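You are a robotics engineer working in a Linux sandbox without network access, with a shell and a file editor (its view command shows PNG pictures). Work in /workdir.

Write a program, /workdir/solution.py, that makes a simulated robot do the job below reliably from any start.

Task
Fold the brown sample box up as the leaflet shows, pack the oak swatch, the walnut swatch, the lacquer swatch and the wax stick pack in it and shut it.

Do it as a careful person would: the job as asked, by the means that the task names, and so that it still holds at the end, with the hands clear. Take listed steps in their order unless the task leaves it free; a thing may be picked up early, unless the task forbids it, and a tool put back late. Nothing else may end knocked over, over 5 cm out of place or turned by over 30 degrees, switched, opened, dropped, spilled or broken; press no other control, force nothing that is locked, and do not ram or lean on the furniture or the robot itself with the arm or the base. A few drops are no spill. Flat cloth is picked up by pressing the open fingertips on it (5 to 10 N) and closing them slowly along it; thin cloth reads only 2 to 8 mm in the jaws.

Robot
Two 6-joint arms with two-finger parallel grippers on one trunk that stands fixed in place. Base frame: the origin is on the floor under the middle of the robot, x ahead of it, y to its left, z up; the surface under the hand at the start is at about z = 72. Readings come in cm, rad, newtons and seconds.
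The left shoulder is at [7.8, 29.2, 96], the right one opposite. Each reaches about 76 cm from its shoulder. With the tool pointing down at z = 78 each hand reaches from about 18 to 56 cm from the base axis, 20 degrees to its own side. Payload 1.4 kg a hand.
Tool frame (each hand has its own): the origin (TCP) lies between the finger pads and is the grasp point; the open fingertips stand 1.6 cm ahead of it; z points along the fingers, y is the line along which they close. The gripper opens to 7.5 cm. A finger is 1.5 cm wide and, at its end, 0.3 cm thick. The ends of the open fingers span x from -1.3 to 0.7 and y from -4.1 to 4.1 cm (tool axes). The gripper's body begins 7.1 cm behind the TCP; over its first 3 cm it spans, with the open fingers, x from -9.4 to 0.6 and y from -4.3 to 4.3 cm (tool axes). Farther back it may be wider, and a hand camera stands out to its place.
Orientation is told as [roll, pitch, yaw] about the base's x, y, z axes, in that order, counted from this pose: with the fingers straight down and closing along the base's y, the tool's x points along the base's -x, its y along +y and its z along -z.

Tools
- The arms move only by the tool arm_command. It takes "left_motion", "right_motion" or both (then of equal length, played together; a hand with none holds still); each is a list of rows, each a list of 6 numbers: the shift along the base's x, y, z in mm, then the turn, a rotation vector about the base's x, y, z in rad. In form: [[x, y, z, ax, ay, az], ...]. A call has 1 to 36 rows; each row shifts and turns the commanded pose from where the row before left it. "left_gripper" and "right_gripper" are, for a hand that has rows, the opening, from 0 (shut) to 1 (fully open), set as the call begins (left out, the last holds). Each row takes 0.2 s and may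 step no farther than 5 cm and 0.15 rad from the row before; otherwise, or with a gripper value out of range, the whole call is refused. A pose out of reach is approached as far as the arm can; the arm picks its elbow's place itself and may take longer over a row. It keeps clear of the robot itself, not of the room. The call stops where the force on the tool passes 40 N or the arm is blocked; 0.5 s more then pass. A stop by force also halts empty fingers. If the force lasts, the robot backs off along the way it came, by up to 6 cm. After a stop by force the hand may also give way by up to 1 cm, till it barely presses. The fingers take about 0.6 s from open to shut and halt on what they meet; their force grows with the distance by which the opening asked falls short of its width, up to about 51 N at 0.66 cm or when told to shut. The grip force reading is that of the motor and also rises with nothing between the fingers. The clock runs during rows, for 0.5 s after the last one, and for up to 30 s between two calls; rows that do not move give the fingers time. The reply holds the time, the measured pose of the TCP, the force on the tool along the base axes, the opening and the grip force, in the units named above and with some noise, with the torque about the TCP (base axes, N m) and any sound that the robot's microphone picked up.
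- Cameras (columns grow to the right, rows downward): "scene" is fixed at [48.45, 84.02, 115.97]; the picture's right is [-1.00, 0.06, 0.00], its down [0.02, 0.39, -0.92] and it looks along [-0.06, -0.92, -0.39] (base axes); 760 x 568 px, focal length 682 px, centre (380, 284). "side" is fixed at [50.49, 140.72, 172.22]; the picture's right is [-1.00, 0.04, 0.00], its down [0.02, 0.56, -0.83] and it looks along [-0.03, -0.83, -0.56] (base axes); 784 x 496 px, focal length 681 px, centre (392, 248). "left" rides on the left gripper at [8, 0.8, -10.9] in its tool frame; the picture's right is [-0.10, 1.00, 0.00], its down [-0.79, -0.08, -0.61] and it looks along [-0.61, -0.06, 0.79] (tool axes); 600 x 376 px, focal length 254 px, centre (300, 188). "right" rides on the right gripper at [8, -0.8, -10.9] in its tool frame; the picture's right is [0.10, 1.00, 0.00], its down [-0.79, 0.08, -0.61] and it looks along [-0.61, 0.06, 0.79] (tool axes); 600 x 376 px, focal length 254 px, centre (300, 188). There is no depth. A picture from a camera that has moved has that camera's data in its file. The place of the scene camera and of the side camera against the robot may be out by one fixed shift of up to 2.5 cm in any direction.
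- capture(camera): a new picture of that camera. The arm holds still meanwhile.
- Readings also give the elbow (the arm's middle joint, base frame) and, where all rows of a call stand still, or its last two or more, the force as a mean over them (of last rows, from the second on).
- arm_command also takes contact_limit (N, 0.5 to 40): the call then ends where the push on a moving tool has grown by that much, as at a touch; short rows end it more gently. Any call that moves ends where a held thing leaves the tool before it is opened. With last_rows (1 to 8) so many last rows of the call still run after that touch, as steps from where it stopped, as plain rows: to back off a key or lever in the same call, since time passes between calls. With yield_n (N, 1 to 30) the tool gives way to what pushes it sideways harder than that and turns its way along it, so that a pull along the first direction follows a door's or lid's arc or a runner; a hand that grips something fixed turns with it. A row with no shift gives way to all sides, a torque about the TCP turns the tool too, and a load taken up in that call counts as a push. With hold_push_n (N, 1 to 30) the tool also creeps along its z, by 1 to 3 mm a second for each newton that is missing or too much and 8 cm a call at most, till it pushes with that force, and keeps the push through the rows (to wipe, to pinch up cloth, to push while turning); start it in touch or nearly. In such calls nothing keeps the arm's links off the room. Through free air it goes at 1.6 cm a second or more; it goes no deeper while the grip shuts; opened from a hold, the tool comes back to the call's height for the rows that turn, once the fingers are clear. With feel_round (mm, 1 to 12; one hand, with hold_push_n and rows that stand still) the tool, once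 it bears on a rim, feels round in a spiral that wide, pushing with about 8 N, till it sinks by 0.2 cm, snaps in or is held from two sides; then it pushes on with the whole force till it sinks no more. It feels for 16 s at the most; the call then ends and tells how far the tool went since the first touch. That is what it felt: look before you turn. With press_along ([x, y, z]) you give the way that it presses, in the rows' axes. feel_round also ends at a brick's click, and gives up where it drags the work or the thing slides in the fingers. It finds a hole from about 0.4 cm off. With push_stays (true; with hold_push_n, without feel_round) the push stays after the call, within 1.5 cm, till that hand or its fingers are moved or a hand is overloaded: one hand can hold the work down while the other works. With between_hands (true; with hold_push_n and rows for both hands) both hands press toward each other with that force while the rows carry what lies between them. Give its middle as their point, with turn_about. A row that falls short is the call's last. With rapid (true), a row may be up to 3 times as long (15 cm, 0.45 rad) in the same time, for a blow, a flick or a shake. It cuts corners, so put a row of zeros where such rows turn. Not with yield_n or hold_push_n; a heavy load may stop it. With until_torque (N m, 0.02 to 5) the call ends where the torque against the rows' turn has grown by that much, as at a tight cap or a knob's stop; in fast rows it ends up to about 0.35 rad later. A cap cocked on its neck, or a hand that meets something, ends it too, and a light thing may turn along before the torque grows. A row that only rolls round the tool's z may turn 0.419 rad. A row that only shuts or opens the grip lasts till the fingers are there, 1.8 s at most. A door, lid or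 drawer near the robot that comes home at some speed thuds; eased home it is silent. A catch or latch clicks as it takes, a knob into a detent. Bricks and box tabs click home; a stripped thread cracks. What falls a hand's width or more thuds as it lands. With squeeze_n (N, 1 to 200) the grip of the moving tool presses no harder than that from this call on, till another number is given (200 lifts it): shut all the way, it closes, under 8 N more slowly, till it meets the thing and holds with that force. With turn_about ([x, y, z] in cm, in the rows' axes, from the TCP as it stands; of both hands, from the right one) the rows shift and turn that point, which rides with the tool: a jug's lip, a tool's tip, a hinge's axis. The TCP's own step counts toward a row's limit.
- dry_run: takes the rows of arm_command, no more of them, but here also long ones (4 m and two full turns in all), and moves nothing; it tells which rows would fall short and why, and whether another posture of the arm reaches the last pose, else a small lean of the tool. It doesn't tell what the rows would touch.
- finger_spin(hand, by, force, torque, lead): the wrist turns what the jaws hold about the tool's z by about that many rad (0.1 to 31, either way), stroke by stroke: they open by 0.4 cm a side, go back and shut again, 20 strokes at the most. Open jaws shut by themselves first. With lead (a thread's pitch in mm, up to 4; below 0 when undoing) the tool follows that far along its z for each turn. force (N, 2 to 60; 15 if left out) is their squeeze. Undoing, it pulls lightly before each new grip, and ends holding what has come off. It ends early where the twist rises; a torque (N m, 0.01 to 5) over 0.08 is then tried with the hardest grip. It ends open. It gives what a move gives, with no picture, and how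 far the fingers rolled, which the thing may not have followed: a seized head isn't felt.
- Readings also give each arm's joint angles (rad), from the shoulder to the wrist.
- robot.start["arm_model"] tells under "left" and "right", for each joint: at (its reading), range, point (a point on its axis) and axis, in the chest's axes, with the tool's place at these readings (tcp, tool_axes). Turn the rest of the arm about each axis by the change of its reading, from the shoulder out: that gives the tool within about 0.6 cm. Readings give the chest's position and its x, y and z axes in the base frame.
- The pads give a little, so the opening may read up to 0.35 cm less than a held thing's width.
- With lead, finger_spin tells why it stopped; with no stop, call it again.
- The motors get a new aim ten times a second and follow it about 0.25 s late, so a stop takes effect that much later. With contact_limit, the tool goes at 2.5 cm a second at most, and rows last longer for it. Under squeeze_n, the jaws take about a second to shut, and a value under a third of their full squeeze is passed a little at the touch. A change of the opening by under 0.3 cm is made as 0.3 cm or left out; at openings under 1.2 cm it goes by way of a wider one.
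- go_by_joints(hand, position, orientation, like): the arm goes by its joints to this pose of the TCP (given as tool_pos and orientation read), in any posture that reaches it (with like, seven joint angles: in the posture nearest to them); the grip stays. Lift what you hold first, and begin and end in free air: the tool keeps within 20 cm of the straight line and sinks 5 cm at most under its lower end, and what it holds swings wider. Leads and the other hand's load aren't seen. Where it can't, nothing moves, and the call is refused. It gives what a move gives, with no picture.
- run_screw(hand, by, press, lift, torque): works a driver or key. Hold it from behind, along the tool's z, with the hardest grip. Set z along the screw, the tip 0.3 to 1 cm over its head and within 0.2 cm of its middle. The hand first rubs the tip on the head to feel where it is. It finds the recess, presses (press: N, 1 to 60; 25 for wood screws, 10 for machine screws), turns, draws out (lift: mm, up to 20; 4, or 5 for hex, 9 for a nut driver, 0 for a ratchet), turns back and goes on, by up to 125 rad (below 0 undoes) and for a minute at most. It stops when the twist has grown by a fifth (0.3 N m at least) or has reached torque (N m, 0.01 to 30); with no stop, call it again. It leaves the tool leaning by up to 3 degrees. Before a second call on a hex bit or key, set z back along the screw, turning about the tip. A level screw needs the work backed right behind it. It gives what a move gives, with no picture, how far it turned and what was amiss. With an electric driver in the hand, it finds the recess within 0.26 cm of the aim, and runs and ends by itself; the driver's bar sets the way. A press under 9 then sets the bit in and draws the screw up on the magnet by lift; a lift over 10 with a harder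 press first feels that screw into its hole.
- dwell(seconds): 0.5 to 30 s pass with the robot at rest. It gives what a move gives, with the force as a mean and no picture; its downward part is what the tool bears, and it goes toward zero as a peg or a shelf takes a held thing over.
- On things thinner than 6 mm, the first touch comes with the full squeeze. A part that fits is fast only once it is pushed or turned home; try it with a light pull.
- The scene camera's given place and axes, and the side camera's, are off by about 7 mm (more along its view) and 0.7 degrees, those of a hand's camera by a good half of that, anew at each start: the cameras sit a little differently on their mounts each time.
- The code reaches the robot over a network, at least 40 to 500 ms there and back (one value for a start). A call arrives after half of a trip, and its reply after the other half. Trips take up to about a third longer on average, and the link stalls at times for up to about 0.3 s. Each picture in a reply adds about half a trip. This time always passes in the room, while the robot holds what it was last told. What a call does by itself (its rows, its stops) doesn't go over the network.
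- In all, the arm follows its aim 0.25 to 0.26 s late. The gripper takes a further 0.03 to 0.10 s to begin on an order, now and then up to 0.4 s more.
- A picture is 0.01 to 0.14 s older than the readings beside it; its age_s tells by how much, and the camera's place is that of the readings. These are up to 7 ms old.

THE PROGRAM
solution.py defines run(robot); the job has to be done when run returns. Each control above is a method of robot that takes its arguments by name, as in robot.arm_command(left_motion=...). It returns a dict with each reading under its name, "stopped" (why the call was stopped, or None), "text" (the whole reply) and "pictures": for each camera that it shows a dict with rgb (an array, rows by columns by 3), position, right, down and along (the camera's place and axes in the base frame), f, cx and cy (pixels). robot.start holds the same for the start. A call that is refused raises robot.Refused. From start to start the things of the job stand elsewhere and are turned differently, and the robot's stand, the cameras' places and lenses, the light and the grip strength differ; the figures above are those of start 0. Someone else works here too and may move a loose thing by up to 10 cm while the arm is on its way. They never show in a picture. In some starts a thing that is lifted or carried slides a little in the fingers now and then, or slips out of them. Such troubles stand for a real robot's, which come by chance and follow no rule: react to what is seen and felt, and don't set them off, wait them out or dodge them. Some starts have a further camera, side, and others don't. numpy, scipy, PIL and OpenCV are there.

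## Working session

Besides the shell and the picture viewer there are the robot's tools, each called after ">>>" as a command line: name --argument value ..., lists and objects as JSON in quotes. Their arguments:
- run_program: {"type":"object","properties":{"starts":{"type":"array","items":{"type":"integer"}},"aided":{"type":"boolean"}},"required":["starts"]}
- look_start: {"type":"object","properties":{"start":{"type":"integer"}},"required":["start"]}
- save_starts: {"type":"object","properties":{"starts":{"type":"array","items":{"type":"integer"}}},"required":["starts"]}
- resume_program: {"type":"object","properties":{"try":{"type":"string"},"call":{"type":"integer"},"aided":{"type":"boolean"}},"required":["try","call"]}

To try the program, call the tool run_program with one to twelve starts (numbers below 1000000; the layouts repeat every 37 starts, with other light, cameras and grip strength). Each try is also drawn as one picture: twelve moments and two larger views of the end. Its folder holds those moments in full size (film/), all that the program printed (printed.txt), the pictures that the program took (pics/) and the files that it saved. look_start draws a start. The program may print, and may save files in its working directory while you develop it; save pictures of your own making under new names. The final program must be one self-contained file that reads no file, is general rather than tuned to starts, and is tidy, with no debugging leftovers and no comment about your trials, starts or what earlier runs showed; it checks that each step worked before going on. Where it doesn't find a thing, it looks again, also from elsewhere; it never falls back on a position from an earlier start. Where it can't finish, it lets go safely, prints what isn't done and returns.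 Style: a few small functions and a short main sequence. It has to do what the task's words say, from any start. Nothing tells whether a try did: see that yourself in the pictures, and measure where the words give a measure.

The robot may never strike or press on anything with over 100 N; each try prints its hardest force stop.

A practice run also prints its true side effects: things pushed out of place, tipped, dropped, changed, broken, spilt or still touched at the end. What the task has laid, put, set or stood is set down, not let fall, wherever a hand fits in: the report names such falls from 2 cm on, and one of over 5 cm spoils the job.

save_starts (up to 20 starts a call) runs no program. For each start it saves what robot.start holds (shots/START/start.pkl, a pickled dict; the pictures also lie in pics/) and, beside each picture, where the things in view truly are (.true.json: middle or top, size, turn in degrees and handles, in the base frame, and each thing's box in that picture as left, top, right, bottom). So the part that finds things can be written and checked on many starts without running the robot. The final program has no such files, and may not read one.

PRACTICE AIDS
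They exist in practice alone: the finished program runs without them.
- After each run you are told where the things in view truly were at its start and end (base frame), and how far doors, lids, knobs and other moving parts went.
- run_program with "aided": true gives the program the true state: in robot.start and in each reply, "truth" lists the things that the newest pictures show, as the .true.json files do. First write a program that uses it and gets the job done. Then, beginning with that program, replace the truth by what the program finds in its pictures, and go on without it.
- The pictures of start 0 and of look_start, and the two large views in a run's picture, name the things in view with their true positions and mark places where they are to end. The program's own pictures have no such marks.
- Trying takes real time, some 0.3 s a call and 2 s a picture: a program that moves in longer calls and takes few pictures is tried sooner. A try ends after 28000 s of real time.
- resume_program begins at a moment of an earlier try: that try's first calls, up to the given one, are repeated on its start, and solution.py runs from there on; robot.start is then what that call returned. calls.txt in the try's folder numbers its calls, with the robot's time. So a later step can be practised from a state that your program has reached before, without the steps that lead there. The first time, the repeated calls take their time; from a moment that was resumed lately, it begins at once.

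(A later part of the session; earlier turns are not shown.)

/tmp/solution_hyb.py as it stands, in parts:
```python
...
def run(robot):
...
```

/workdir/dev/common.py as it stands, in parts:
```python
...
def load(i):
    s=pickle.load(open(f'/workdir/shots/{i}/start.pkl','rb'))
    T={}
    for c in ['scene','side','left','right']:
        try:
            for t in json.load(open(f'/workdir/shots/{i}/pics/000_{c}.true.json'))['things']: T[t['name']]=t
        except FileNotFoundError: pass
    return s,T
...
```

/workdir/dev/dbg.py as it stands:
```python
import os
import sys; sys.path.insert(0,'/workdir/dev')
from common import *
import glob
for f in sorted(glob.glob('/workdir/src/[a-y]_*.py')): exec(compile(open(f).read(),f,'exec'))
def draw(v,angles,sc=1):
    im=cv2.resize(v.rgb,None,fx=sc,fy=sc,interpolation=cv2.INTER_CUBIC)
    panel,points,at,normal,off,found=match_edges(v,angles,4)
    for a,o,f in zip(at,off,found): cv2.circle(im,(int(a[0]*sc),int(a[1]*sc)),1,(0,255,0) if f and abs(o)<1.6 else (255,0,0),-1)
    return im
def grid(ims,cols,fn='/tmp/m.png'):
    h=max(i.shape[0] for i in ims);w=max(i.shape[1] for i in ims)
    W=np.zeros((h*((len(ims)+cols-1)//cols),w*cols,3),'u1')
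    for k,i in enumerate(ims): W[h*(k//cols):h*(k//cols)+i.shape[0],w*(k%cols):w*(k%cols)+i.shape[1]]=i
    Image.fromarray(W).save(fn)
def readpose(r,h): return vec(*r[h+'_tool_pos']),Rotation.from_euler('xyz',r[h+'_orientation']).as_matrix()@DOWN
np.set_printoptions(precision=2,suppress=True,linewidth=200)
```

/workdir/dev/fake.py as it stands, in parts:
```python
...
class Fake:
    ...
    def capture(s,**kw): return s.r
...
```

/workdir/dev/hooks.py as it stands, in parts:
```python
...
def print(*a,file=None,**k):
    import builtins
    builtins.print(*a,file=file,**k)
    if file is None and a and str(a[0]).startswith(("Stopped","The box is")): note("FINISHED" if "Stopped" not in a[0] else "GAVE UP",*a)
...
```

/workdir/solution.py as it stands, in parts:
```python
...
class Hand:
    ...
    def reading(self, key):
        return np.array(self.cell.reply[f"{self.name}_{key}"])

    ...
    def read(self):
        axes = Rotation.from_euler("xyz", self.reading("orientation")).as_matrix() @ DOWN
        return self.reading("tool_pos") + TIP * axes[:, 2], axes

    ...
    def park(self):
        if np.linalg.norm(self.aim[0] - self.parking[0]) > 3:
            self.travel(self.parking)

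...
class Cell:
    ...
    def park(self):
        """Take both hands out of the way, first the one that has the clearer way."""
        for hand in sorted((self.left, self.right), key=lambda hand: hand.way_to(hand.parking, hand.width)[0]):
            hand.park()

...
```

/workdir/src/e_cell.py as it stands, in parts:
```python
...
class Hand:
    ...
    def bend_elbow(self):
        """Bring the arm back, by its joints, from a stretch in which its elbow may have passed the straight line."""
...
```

>>> run_program --starts '[116]'

```text
start 116: the program ran to its end; ended at 52 s after 24 calls; force stops 0; side effects: none; picture: runs/084_start116/film.png
truly, at the start (base frame, cm): brown sample box middle [50.5, -28.6, 72.1], turned -138.0 degrees; oak swatch middle [49.5, 0.0, 72.9], turned 42.0 degrees; brown sample box inside top [50.6, -28.8, 72.3], turned -138.0 degrees; walnut swatch middle [59.4, 9.2, 72.9], turned -100.0 degrees; lacquer swatch middle [59.1, -2.7, 72.9], turned 119.0 degrees; wax stick pack middle [45.1, 6.7, 72.9], turned 152.0 degrees; brown sample box right front ear middle [35.4, -28.4, 72.1], turned to -0.0 degrees (shut 90.0, open 0.0); brown sample box inner wall middle [40.2, -17.2, 72.1], turned to 0.0 degrees (shut 90.0, open 0.0); brown sample box wall top middle [41.9, -19.2, 72.1], turned to -0.0 degrees (shut 90.0, open 0.0); brown sample box front wall middle [43.7, -21.2, 72.1], turned to -0.0 degrees (shut 90.0, open 0.0); brown sample box right side middle [42.3, -36.0, 72.1], turned to 0.0 degrees (shut 90.0, open 0.0); brown sample box left front ear middle [51.8, -13.7, 72.1], turned to -0.0 degrees (shut 90.0, open 0.0); brown sample box right back ear middle [49.0, -43.4, 72.1], turned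 to 0.0 degrees (shut 90.0, open 0.0); brown sample box left side middle [58.6, -21.2, 72.1], turned to 0.0 degrees (shut 90.0, open 0.0); brown sample box back wall middle [57.2, -36.1, 72.1], turned to -0.0 degrees (shut 90.0, open 0.0); brown sample box left back ear middle [65.3, -28.6, 72.1], turned to 0.0 degrees (shut 90.0, open 0.0)
truly, at the end (base frame, cm): brown sample box middle [50.5, -28.6, 72.1], turned -138.0 degrees; oak swatch middle [49.5, 0.0, 72.9], turned 42.0 degrees; brown sample box inside top [50.6, -28.8, 72.3], turned -138.0 degrees; walnut swatch middle [59.4, 9.2, 72.9], turned -100.0 degrees; lacquer swatch middle [59.1, -2.7, 72.9], turned 119.0 degrees; wax stick pack middle [45.1, 6.7, 72.9], turned 152.0 degrees; brown sample box right front ear middle [35.4, -28.4, 72.1], turned to -0.0 degrees (shut 90.0, open 0.0); brown sample box right side middle [42.3, -36.0, 72.1], turned to 0.0 degrees (shut 90.0, open 0.0); brown sample box right back ear middle [49.0, -43.4, 72.1], turned to 0.0 degrees (shut 90.0, open 0.0); watch pillow middle [2.8, -62.2, 73.9], turned -45.0 degrees; brown sample box front wall middle [43.7, -21.2, 72.1], turned to -0.0 degrees (shut 90.0, open 0.0); brown sample box wall top middle [41.9, -19.2, 72.1], turned to -0.0 degrees (shut 90.0, open 0.0); brown sample box inner wall middle [40.2, -17.2, 72.1], turned to 0.0 degrees (shut 90.0, open 0.0); watch pillow middle [10.6, -70.0, 73.9], turned -45.0 degrees; brown sample box back wall middle [57.2, -36.1, 72.1], turned to -0.0 degrees (shut 90.0, open 0.0); brown sample box right lid wing middle [56.4, -50.0, 72.1], turned to 0.0 degrees (shut 90.0, open 0.0)
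truly, parts that move: brown sample box right front ear turns from 90 (shut) to 0 (open) degrees: -0 at the start, -0 to -0 on the way, -0 at the end; brown sample box inner wall turns from 90 (shut) to 0 (open) degrees: 0 at the start, 0 to 0 on the way, 0 at the end; brown sample box wall top turns from 90 (shut) to 0 (open) degrees: -0 at the start, -0 to -0 on the way, -0 at the end; brown sample box front wall turns from 90 (shut) to 0 (open) degrees: -0 at the start, -0 to -0 on the way, -0 at the end; brown sample box right side turns from 90 (shut) to 0 (open) degrees: 0 at the start, 0 to 0 on the way, 0 at the end; brown sample box left front ear turns from 90 (shut) to 0 (open) degrees: -0 at the start, -0 to -0 on the way, -0 at the end; brown sample box right back ear turns from 90 (shut) to 0 (open) degrees: 0 at the start, 0 to 0 on the way, 0 at the end; brown sample box left side turns from 90 (shut) to 0 (open) degrees: 0 at the start, 0 to 0 on the way, 0 at the end
```

```bash
cd /workdir; cp /tmp/solution_079.py solution.py; for d in runs/084_*; do echo "== $d $(wc -l < $d/calls.txt) go_by_joints: $(grep -c go_by $d/calls.txt)"; grep -E -e 'STRETCH|BACK|FAILED|FINISHED|bent elbow|Traceback|Error' $d/log.txt | cut -c1-200 | head -n 30; tail -n 3 $d/printed.txt; done; cat /tmp/dry_hyb.txt; pgrep -af fake.py | cut -c1-100
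```

```text
== runs/084_start116 24 go_by_joints: 0
STRETCH 13 [0.13,0.78,0.0,1.17,0.43,1.5,-0.12] [65.73,21.65,90.29]
STRETCH 14 [0.13,0.98,0.0,0.81,0.58,1.5,-0.12] [69.22,21.15,89.95]
STRETCH 15 [0.13,1.2,0.0,0.36,0.79,1.5,-0.12] [71.46,20.71,90.59]
STRETCH 16 [0.13,1.22,0.0,0.39,0.79,1.49,-0.12] [70.96,20.8,88.32]
STRETCH 17 [0.13,1.23,0.0,0.48,0.81,1.5,-0.12] [68.7,21.08,83.77]
STRETCH 18 [0.13,1.23,0.0,0.49,0.81,1.49,-0.12] [68.67,21.13,83.73]
STRETCH 19 [0.13,1.23,0.0,0.49,0.8,1.5,-0.12] [68.66,21.1,83.72]
STRETCH 20 [0.13,1.23,0.0,0.49,0.81,1.5,-0.12] [68.66,21.1,83.72]
STRETCH 21 [0.13,1.25,0.0,0.46,0.83,1.5,-0.12] [68.65,21.06,83.5]
STRETCH 22 [0.13,1.26,0.0,0.42,0.83,1.5,-0.12] [69.12,21.02,83.86]
BACK 23 [0.14,0.68,0.0,1.02,0.9,1.55,-0.13] [-1.6,1.95,4.76]
FINISHED 24 [-0.44,-0.15,0.0,1.8,1.45,1.56,-0.44]
0 FINISHED The box is folded, packed and shut. carry 7 steer 7 haz 2 unr 0 26.5s | plan_pinch plan_roll plan_pinch plan_press  | 
1 FINISHED The box is folded, packed and shut. carry 7 steer 6 haz 2 unr 0 27.0s | plan_pinch plan_pinch plan_press  | 
2 FINISHED The box is folded, packed and shut. carry 7 steer 6 haz 2 unr 0 37.8s | plan_pinch plan_pinch plan_press  | 
3 FINISHED The box is folded, packed and shut. carry 6 steer 6 haz 3 unr 0 39.3s | tight plan_pinch plan_pinch plan_press  | 
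4 FINISHED The box is folded, packed and shut. carry 8 steer 6 haz 2 unr 0 28.8s | plan_pinch plan_pinch plan_press  | 
5 FINISHED The box is folded, packed and shut. carry 8 steer 13 haz 6 unr 2 102.9s | plan_pinch plan_roll plan_roll plan_roll plan_roll plan_pinch plan_roll plan_close plan_roll plan_press  | 
8 FINISHED The box is folded, packed and shut. carry 8 steer 6 haz 2 unr 0 25.9s | plan_pinch plan_pinch plan_press  | 
12 FINISHED The box is folded, packed and shut. carry 5 steer 5 haz 2 unr 0 24.7s | plan_pinch plan_press  | 
20 FINISHED The box is folded, packed and shut. carry 7 steer 6 haz 2 unr 0 27.3s | plan_pinch plan_pinch plan_press  | 
35 FINISHED The box is folded, packed and shut. carry 7 steer 6 haz 2 unr 0 30.4s | plan_pinch plan_pinch plan_press  | 
6 FINISHED The box is folded, packed and shut. carry 7 steer 6 haz 2 unr 0 28.6s | plan_pinch plan_pinch plan_press  | 
7 FINISHED The box is folded, packed and shut. carry 6 steer 5 haz 3 unr 0 26.5s | plan_pinch plan_pinch  | 
9 FINISHED The box is folded, packed and shut. carry 6 steer 6 haz 2 unr 0 32.4s | plan_pinch plan_pinch plan_press  | 
10 FINISHED The box is folded, packed and shut. carry 5 steer 6 haz 2 unr 0 25.7s | plan_pinch plan_pinch plan_press  | 
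```

```bash
cd /workdir; cat dev/x21.py | head -n 30; echo ----; grep -n "class Cell" -A26 src/e_cell.py; sed -n 12,30p src/e_cell.py; grep -n "def park" -A10 src/e_cell.py; tail -n 4 runs/080_start116/calls.txt; tail -n 5 runs/081_start116/printed.txt | cut -c1-250
```

```text
def job(robot):
    cell=restore(robot,BLOB)
    try:
        persist(cell, shut_lid, unsure=["back","lid"], tries=2); print("The box is shut")
    except Failed as e: print("Stopped",e)
    cell.park()
----
279:class Cell:
280-    def __init__(self, robot):
281-        self.robot, self.reply = robot, robot.start
282-        self.origin, self.turn = vec(40, 0, TABLE), np.eye(3)
283-        self.angles, self.margin, self.clicks, self.stalls = dict.fromkeys(HINGES, 0.0), 0.04, 0, 0
284-        self.table, self.items, self.packed, self.just_surveyed = Table(), {}, {}, False
285-        self.stations, self.doubts, self.locked, self.tried = list(STATIONS), {}, {}, Counter()
286-        self.left, self.right = Hand(self, "left"), Hand(self, "right")
287-
288-    @property
289-    def yaw(self):
290-        return np.degrees(np.arctan2(self.turn[1, 0], self.turn[0, 0]))
291-
292-    def hear(self, reply):
293-        self.reply = reply
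294-        self.clicks += reply["text"].count("click")
295-
296-    def wait(self, seconds):
297-        self.hear(self.robot.dwell(seconds=seconds))
298-
299-    def doubt(self, **doubts):
300-        """Note by how many degrees these hinges may be off, until a picture shows them."""
301-        self.doubts.update({name: max(doubt, self.doubts.get(name, 0))
302-                            for name, doubt in doubts.items() if name not in self.locked})
303-
304-    def in_base(self, points):
305-        return points @ self.turn.T + self.origin


class Hand:
    def __init__(self, cell, name):
        self.cell, self.name, self.side = cell, name, 1 if name == "left" else -1
        self.arm = Kinematics(cell.reply, name)
        self.offset, self.twist, self.lead = np.zeros(3), np.eye(3), np.zeros(3)
        self.command, self.opening = self.read(), self.width
        tip, axes = self.command
        self.mount = camera_mount([cell.reply["pictures"][name]], (tip - TIP * axes[:, 2], axes))

    def reading(self, key):
        return np.array(self.cell.reply[f"{self.name}_{key}"])

    @property
    def width(self):
        return float(self.reading("gripper_width"))

    @property
218:    def parking(self):
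219-        return self.to_box((vec(23, 40 * self.side, 99), DOWN))
220-
221:    def park(self):
222-        if np.linalg.norm(self.aim[0] - self.parking[0]) > 3:
223-            self.travel(self.parking)
224-
225-    def view(self):
226-        """A picture of the hand's camera, placed in the box frame."""
227-        view = View(self.cell.robot.capture(camera=self.name)["pictures"][self.name], self)
228-        tip, axes = self.pose
229-        view.eye, view.axes, view.reading = tip + axes @ (self.mount[0] - TIP * Z), axes @ self.mount[1], self.read()
230-        return view
231-
--
330:    def park(self):
331-        """Take both hands out of the way, first the one that has the clearer way."""
332-        for hand in sorted((self.left, self.right), key=lambda hand: hand.way_to(hand.parking, hand.width)[0]):
333-            hand.park()
334-
335-    @contextmanager
336-    def supposing(self, **changes):
337-        """Plan for a while with another place of the box, or another margin to the joints' limits."""
338-        kept = {name: getattr(self, name) for name in changes}
339-        vars(self).update(changes)
340-        try:
75 137.2 s arm_command
76 139.0 s arm_command
77 140.4 s arm_command
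78 142.6 s arm_command
chest position: [-0.0, 0.0, 95.99]
chest axes: [[1.0, 0.0, 0.0], [0.0, 1.0, 0.0], [0.0, 0.0, 1.0]]
stops so far: 1
None [23.49, 40.14, 100.52] [0.014, -0.037, 0.002] [-0.436, -0.147, 0.0, 1.855, 1.395, 1.567, -0.435] 179.1
None [23.03, -39.97, 100.63] [-0.005, -0.002, -0.004] [-0.435, -0.134, 0.0, 1.845, 1.428, 1.574, -0.431] 180.1
```

```bash
cd /workdir; python3 - <<'E'
import pickle, numpy as np, json
s=pickle.load(open('shots/5/start.pkl','rb'))
am=json.dumps(s['arm_model'],default=lambda a:np.asarray(a).tolist())
open('dev/x26.py','w').write('''def job(robot):
    pics={n:robot.capture(camera=n)["pictures"][n] for n in ("left","right")}
    start=dict(robot.start); start.setdefault("arm_model", %s); start["pictures"]=pics
    class R:
        def __getattr__(s,k): return getattr(robot,k)
    r=R(); r.start=start
    cell=Cell(r)
    h=cell.left
    print('before',h.reading('joint angles'),h.read()[0])
    h.bend_elbow() if h.reading('joint angles')[3]<0.12 else print('not straight')
    print('bent',h.reading('joint angles'),h.read()[0],cell.reply['stopped'])
    cell.park()
    print('parked',h.reading('joint angles'),h.read()[0])
''' % am)
E
dev/mk2 dev/x26.py; python3 -m py_compile solution.py && echo ok
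```

```text
ok
```

>>> resume_program --try "080_start116" --call 78

```text
start 116: the program ran to its end; ended at 144 s after 2 calls; force stops 0; side effects: none; picture: runs/085_start116/film.png
truly, at the start (base frame, cm): brown sample box middle [50.5, -28.6, 72.1], turned -138.0 degrees; oak swatch middle [49.5, 0.0, 72.9], turned 42.0 degrees; brown sample box inside top [50.6, -28.8, 72.3], turned -138.0 degrees; walnut swatch middle [59.4, 9.2, 72.9], turned -100.0 degrees; lacquer swatch middle [59.1, -2.7, 72.9], turned 119.0 degrees; wax stick pack middle [45.1, 6.7, 72.9], turned 152.0 degrees; brown sample box right front ear middle [35.4, -28.4, 72.1], turned to -0.0 degrees (shut 90.0, open 0.0); brown sample box inner wall middle [40.2, -17.2, 72.1], turned to 0.0 degrees (shut 90.0, open 0.0); brown sample box wall top middle [41.9, -19.2, 72.1], turned to -0.0 degrees (shut 90.0, open 0.0); brown sample box front wall middle [43.7, -21.2, 72.1], turned to -0.0 degrees (shut 90.0, open 0.0); brown sample box right side middle [42.3, -36.0, 72.1], turned to 0.0 degrees (shut 90.0, open 0.0); brown sample box left front ear middle [51.8, -13.7, 72.1], turned to -0.0 degrees (shut 90.0, open 0.0); brown sample box right back ear middle [49.0, -43.4, 72.1], turned to 0.0 degrees (shut 90.0, open 0.0); brown sample box left side middle [58.6, -21.2, 72.1], turned to 0.0 degrees (shut 90.0, open 0.0); brown sample box back wall middle [57.2, -36.1, 72.1], turned to -0.0 degrees (shut 90.0, open 0.0); brown sample box left back ear middle [65.3, -28.6, 72.1], turned to 0.0 degrees (shut 90.0, open 0.0)
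truly, at the end (base frame, cm): brown sample box middle [50.5, -28.6, 72.1], turned -138.0 degrees; oak swatch middle [50.7, 13.3, 72.9], turned 67.0 degrees; brown sample box inside top [50.6, -28.8, 72.3], turned -138.0 degrees; walnut swatch middle [59.4, 9.2, 72.9], turned -100.0 degrees; lacquer swatch middle [62.9, 18.7, 72.9], turned 165.0 degrees; wax stick pack middle [41.7, -60.0, 72.9], turned 50.0 degrees; brown sample box right front ear middle [35.4, -28.4, 72.1], turned to -0.0 degrees (shut 90.0, open 0.0); leaflet middle [83.7, -9.0, 85.3], turned -135.0 degrees; brown sample box left front ear middle [51.8, -13.7, 72.1], turned to -0.0 degrees (shut 90.0, open 0.0); brown sample box right side middle [42.3, -36.0, 72.1], turned to 0.0 degrees (shut 90.0, open 0.0); brown sample box right back ear middle [49.0, -43.4, 72.1], turned to 0.0 degrees (shut 90.0, open 0.0); watch pillow middle [2.8, -62.2, 73.9], turned -45.0 degrees; brown sample box front wall middle [43.7, -21.2, 72.1], turned to -0.0 degrees (shut 90.0, open 0.0); brown sample box left side middle [58.6, -21.2, 72.1], turned to 0.0 degrees (shut 90.0, open 0.0); brown sample box wall top middle [41.9, -19.2, 72.1], turned to -0.0 degrees (shut 90.0, open 0.0); brown sample box inner wall middle [40.2, -17.2, 72.1], turned to 0.0 degrees (shut 90.0, open 0.0)
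truly, parts that move: brown sample box right front ear turns from 90 (shut) to 0 (open) degrees: -0 at the start, -0 to -0 on the way, -0 at the end; brown sample box inner wall turns from 90 (shut) to 0 (open) degrees: 0 at the start, 0 to 0 on the way, 0 at the end; brown sample box wall top turns from 90 (shut) to 0 (open) degrees: -0 at the start, -0 to -0 on the way, -0 at the end; brown sample box front wall turns from 90 (shut) to 0 (open) degrees: -0 at the start, -0 to -0 on the way, -0 at the end; brown sample box right side turns from 90 (shut) to 0 (open) degrees: 0 at the start, 0 to 0 on the way, 0 at the end; brown sample box left front ear turns from 90 (shut) to 0 (open) degrees: -0 at the start, -0 to -0 on the way, -0 at the end; brown sample box right back ear turns from 90 (shut) to 0 (open) degrees: 0 at the start, 0 to 0 on the way, 0 at the end; brown sample box left side turns from 90 (shut) to 0 (open) degrees: 0 at the start, 0 to 0 on the way, 0 at the end
```

```bash
cd /workdir; cp /tmp/solution_079.py solution.py; d=$(ls -d runs/085_*); tail -n 8 $d/printed.txt | cut -c1-220; tail -n 6 $d/calls.txt; tail -n 12 $d/log.txt | cut -c1-200
```

```text
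75 137.2 s arm_command
76 139.0 s arm_command
77 140.4 s arm_command
78 142.6 s arm_command
79 142.9 s capture
80 143.3 s capture
lides": [false, false, false, false, false, false, false], "tcp": [36.84, -30.06, -2.96], "tool_axes": [[-1.0, -0.0073, 0.0055], [-0.0073, 1.0, 0.0044], [-0.0055, 0.0044, -1.0]]}}); start["pictures"]=
                                                                                                                                                                                                        
NameError: name 'false' is not defined. Did you mean: 'False'?

END 
```

```bash
cd /workdir; sed -i 's/\bfalse\b/False/g; s/\btrue\b/True/g; s/\bnull\b/None/g' dev/x26.py; dev/mk2 dev/x26.py; python3 -m py_compile solution.py && echo ok
```

```text
ok
```

>>> resume_program --try "080_start116" --call 78

```text
start 116: the program ran to its end; ended at 148 s after 3 calls; force stops 0; side effects: none; picture: runs/086_start116/film.png
truly, at the start (base frame, cm): brown sample box middle [50.5, -28.6, 72.1], turned -138.0 degrees; oak swatch middle [49.5, 0.0, 72.9], turned 42.0 degrees; brown sample box inside top [50.6, -28.8, 72.3], turned -138.0 degrees; walnut swatch middle [59.4, 9.2, 72.9], turned -100.0 degrees; lacquer swatch middle [59.1, -2.7, 72.9], turned 119.0 degrees; wax stick pack middle [45.1, 6.7, 72.9], turned 152.0 degrees; brown sample box right front ear middle [35.4, -28.4, 72.1], turned to -0.0 degrees (shut 90.0, open 0.0); brown sample box inner wall middle [40.2, -17.2, 72.1], turned to 0.0 degrees (shut 90.0, open 0.0); brown sample box wall top middle [41.9, -19.2, 72.1], turned to -0.0 degrees (shut 90.0, open 0.0); brown sample box front wall middle [43.7, -21.2, 72.1], turned to -0.0 degrees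 (shut 90.0, open 0.0); brown sample box right side middle [42.3, -36.0, 72.1], turned to 0.0 degrees (shut 90.0, open 0.0); brown sample box left front ear middle [51.8, -13.7, 72.1], turned to -0.0 degrees (shut 90.0, open 0.0); brown sample box right back ear middle [49.0, -43.4, 72.1], turned to 0.0 degrees (shut 90.0, open 0.0); brown sample box left side middle [58.6, -21.2, 72.1], turned to 0.0 degrees (shut 90.0, open 0.0); brown sample box back wall middle [57.2, -36.1, 72.1], turned to -0.0 degrees (shut 90.0, open 0.0); brown sample box left back ear middle [65.3, -28.6, 72.1], turned to 0.0 degrees (shut 90.0, open 0.0)
truly, at the end (base frame, cm): brown sample box middle [50.5, -28.6, 72.1], turned -138.0 degrees; oak swatch middle [50.7, 13.3, 72.9], turned 67.0 degrees; brown sample box inside top [50.6, -28.8, 72.3], turned -138.0 degrees; walnut swatch middle [59.4, 9.2, 72.9], turned -100.0 degrees; lacquer swatch middle [62.9, 18.7, 72.9], turned 165.0 degrees; wax stick pack middle [41.7, -60.0, 72.9], turned 50.0 degrees; brown sample box right front ear middle [35.4, -28.4, 72.1], turned to -0.0 degrees (shut 90.0, open 0.0); brown sample box right side middle [42.3, -36.0, 72.1], turned to 0.0 degrees (shut 90.0, open 0.0); brown sample box right back ear middle [49.0, -43.4, 72.1], turned to 0.0 degrees (shut 90.0, open 0.0); watch pillow middle [2.8, -62.2, 73.9], turned -45.0 degrees; brown sample box front wall middle [43.7, -21.2, 72.1], turned to -0.0 degrees (shut 90.0, open 0.0); brown sample box wall top middle [41.9, -19.2, 72.1], turned to -0.0 degrees (shut 90.0, open 0.0); brown sample box inner wall middle [40.2, -17.2, 72.1], turned to 0.0 degrees (shut 90.0, open 0.0); watch pillow middle [10.6, -70.0, 73.9], turned -45.0 degrees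; brown sample box back wall middle [57.2, -36.1, 72.1], turned to -0.0 degrees (shut 90.0, open 0.0)
truly, parts that move: brown sample box right front ear turns from 90 (shut) to 0 (open) degrees: -0 at the start, -0 to -0 on the way, -0 at the end; brown sample box inner wall turns from 90 (shut) to 0 (open) degrees: 0 at the start, 0 to 0 on the way, 0 at the end; brown sample box wall top turns from 90 (shut) to 0 (open) degrees: -0 at the start, -0 to -0 on the way, -0 at the end; brown sample box front wall turns from 90 (shut) to 0 (open) degrees: -0 at the start, -0 to -0 on the way, -0 at the end; brown sample box right side turns from 90 (shut) to 0 (open) degrees: 0 at the start, 0 to 0 on the way, 0 at the end; brown sample box left front ear turns from 90 (shut) to 0 (open) degrees: -0 at the start, -0 to -0 on the way, -0 at the end; brown sample box right back ear turns from 90 (shut) to 0 (open) degrees: 0 at the start, 0 to 0 on the way, 0 at the end; brown sample box left side turns from 90 (shut) to 0 (open) degrees: 0 at the start, 0 to 0 on the way, 0 at the end
before [ 0.194  0.866  0.     1.492 -0.005  1.491 -0.117] [63.43592792 17.74791075 78.84584009]
not straight
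bent [ 0.194  0.866  0.     1.492 -0.005  1.491 -0.117] [63.43592792 17.74791075 78.84584009] None
parked [-0.438 -0.124  0.     1.82   1.44   1.566 -0.442] [23.33438686 40.06674243 99.430068  ]
```

```bash
cd /workdir; cp /tmp/solution_079.py solution.py; d=$(ls -d runs/086_*); tail -n 8 $d/printed.txt | cut -c1-220; tail -n 6 $d/calls.txt; tail -n 12 $d/log.txt | cut -c1-200
```

```text
before [ 0.194  0.866  0.     1.492 -0.005  1.491 -0.117] [63.43592792 17.74791075 78.84584009]
not straight
bent [ 0.194  0.866  0.     1.492 -0.005  1.491 -0.117] [63.43592792 17.74791075 78.84584009] None
parked [-0.438 -0.124  0.     1.82   1.44   1.566 -0.442] [23.33438686 40.06674243 99.430068  ]
76 139.0 s arm_command
77 140.4 s arm_command
78 142.6 s arm_command
79 142.9 s capture
80 143.4 s capture
81 147.9 s arm_command
END 
```

>>> resume_program --try "079_start116" --call 999999

```text
refused: call: 1 to 102 in that try
```

```bash
cd /workdir; tail -n 2 runs/079_start116/calls.txt; head -n 12 runs/081_start116/printed.txt | cut -c1-140; dev/mk2 dev/x26.py
```

```text
101 189.9 s arm_command
102 191.0 s arm_command
t: 176.9
left_tool_pos: [57.17, 38.5, 100.86]
left_orientation: [0.11, -0.457, -0.136]
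left_contact_force: [-2.2, -0.5, -2.0]
left_wrist_torque: [0.01, 0.07, 0.01]
left_gripper_width: 7.51
left_grasp_force: 0.0
left_joint angles: [-0.148, 1.103, 0.0, 0.003, 1.566, 1.552, -0.255]
left_elbow: [31.29, 33.8, 107.9]
left hand out of reach, approached as far as the arm can: row 1 (row 1: joint 3, 4 at its end (1 is at the shoulder); short by 2.3 cm and 0.
right_tool_pos: [23.03, -39.97, 100.63]
right_orientation: [-0.005, -0.002, -0.004]
```

>>> resume_program --try "079_start116" --call 89

```text
start 116: the program ran to its end; ended at 183 s after 4 calls; force stops 0; side effects: none; picture: runs/087_start116/film.png
truly, at the start (base frame, cm): brown sample box middle [50.5, -28.6, 72.1], turned -138.0 degrees; oak swatch middle [49.5, 0.0, 72.9], turned 42.0 degrees; brown sample box inside top [50.6, -28.8, 72.3], turned -138.0 degrees; walnut swatch middle [59.4, 9.2, 72.9], turned -100.0 degrees; lacquer swatch middle [59.1, -2.7, 72.9], turned 119.0 degrees; wax stick pack middle [45.1, 6.7, 72.9], turned 152.0 degrees; brown sample box right front ear middle [35.4, -28.4, 72.1], turned to -0.0 degrees (shut 90.0, open 0.0); brown sample box inner wall middle [40.2, -17.2, 72.1], turned to 0.0 degrees (shut 90.0, open 0.0); brown sample box wall top middle [41.9, -19.2, 72.1], turned to -0.0 degrees (shut 90.0, open 0.0); brown sample box front wall middle [43.7, -21.2, 72.1], turned to -0.0 degrees (shut 90.0, open 0.0); brown sample box right side middle [42.3, -36.0, 72.1], turned to 0.0 degrees (shut 90.0, open 0.0); brown sample box left front ear middle [51.8, -13.7, 72.1], turned to -0.0 degrees (shut 90.0, open 0.0); brown sample box right back ear middle [49.0, -43.4, 72.1], turned to 0.0 degrees (shut 90.0, open 0.0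); brown sample box left side middle [58.6, -21.2, 72.1], turned to 0.0 degrees (shut 90.0, open 0.0); brown sample box back wall middle [57.2, -36.1, 72.1], turned to -0.0 degrees (shut 90.0, open 0.0); brown sample box left back ear middle [65.3, -28.6, 72.1], turned to 0.0 degrees (shut 90.0, open 0.0)
truly, at the end (base frame, cm): brown sample box middle [50.5, -28.6, 72.1], turned -138.0 degrees; oak swatch middle [50.3, 13.0, 72.9], turned 67.0 degrees; brown sample box inside top [50.6, -28.8, 72.3], turned -138.0 degrees; walnut swatch middle [59.4, 9.2, 72.9], turned -100.0 degrees; lacquer swatch middle [60.2, -4.0, 72.9], turned 124.0 degrees; wax stick pack middle [41.6, -60.0, 72.9], turned 50.0 degrees; brown sample box right front ear middle [35.4, -28.4, 72.1], turned to -0.0 degrees (shut 90.0, open 0.0); brown sample box right side middle [42.3, -36.0, 72.1], turned to 0.0 degrees (shut 90.0, open 0.0); brown sample box right back ear middle [49.0, -43.4, 72.1], turned to 0.0 degrees (shut 90.0, open 0.0); watch pillow middle [2.8, -62.2, 73.9], turned -45.0 degrees; brown sample box front wall middle [43.7, -21.2, 72.1], turned to -0.0 degrees (shut 90.0, open 0.0); brown sample box wall top middle [41.9, -19.2, 72.1], turned to -0.0 degrees (shut 90.0, open 0.0); brown sample box inner wall middle [40.2, -17.2, 72.1], turned to 0.0 degrees (shut 90.0, open 0.0); watch pillow middle [10.6, -70.0, 73.9], turned -45.0 degrees; brown sample box back wall middle [57.2, -36.1, 72.1], turned to -0.0 degrees (shut 90.0, open 0.0)
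truly, parts that move: brown sample box right front ear turns from 90 (shut) to 0 (open) degrees: -0 at the start, -0 to -0 on the way, -0 at the end; brown sample box inner wall turns from 90 (shut) to 0 (open) degrees: 0 at the start, 0 to 0 on the way, 0 at the end; brown sample box wall top turns from 90 (shut) to 0 (open) degrees: -0 at the start, -0 to -0 on the way, -0 at the end; brown sample box front wall turns from 90 (shut) to 0 (open) degrees: -0 at the start, -0 to -0 on the way, -0 at the end; brown sample box right side turns from 90 (shut) to 0 (open) degrees: 0 at the start, 0 to 0 on the way, 0 at the end; brown sample box left front ear turns from 90 (shut) to 0 (open) degrees: -0 at the start, -0 to -0 on the way, -0 at the end; brown sample box right back ear turns from 90 (shut) to 0 (open) degrees: 0 at the start, 0 to 0 on the way, 0 at the end; brown sample box left side turns from 90 (shut) to 0 (open) degrees: 0 at the start, 0 to 0 on the way, 0 at the end
before [-0.148  1.103  0.     0.003  1.566  1.552 -0.255] [57.8890801  38.57887994 99.43286939]
bent [-0.148  0.934  0.     0.234  1.527  1.552 -0.255] [ 55.98064884  38.20967981 101.90842138] None
parked [-0.426 -0.122  0.     1.876  1.422  1.569 -0.428] [22.65201334 39.51440109 98.16092465]
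```

```bash
cd /workdir; cp /tmp/solution_079.py solution.py; d=$(ls -d runs/08[7-9]_* | tail -n 1); tail -n 5 $d/printed.txt | cut -c1-220; tail -n 6 $d/calls.txt; tail -n 6 $d/log.txt | cut -c1-200
```

```text
before [-0.148  1.103  0.     0.003  1.566  1.552 -0.255] [57.8890801  38.57887994 99.43286939]
bent [-0.148  0.934  0.     0.234  1.527  1.552 -0.255] [ 55.98064884  38.20967981 101.90842138] None
parked [-0.426 -0.122  0.     1.876  1.422  1.569 -0.428] [22.65201334 39.51440109 98.16092465]
88 175.8 s arm_command
89 176.9 s arm_command
90 177.2 s capture
91 177.7 s capture
92 179.5 s go_by_joints
93 183.0 s arm_command
TXT 0 left hand out of reach, approached as far as the arm can: row 1 (row 1: joint 3, 4 at its end (1 is at the shoulder); short by 2.3 cm and 0.035 rad)
  bent elbow 3 [-0.15,0.93,0.0,0.23,1.53,1.55,-0.26] [1.05,0.12,1.48]
resync left [-0.35,-0.49,-0.84]
END 
```

```bash
cd /workdir; dev/strip /tmp/final.py; cmp /tmp/final.py /tmp/solution_hyb.py && cp /tmp/final.py solution.py
python3 -c "import solution; print('imports, run =', solution.run.__name__)"
echo "leftovers: $(grep -c -E '# dev|\bnote\(|TRUTH|truth|\bopen\(|pickle' solution.py)"; diff /tmp/solution_079.py solution.py | grep -c '^[<>]'; wc -l solution.py
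```

```text
2502 lines; longest 135
imports, run = run
leftovers: 0
39
2501 solution.py
```

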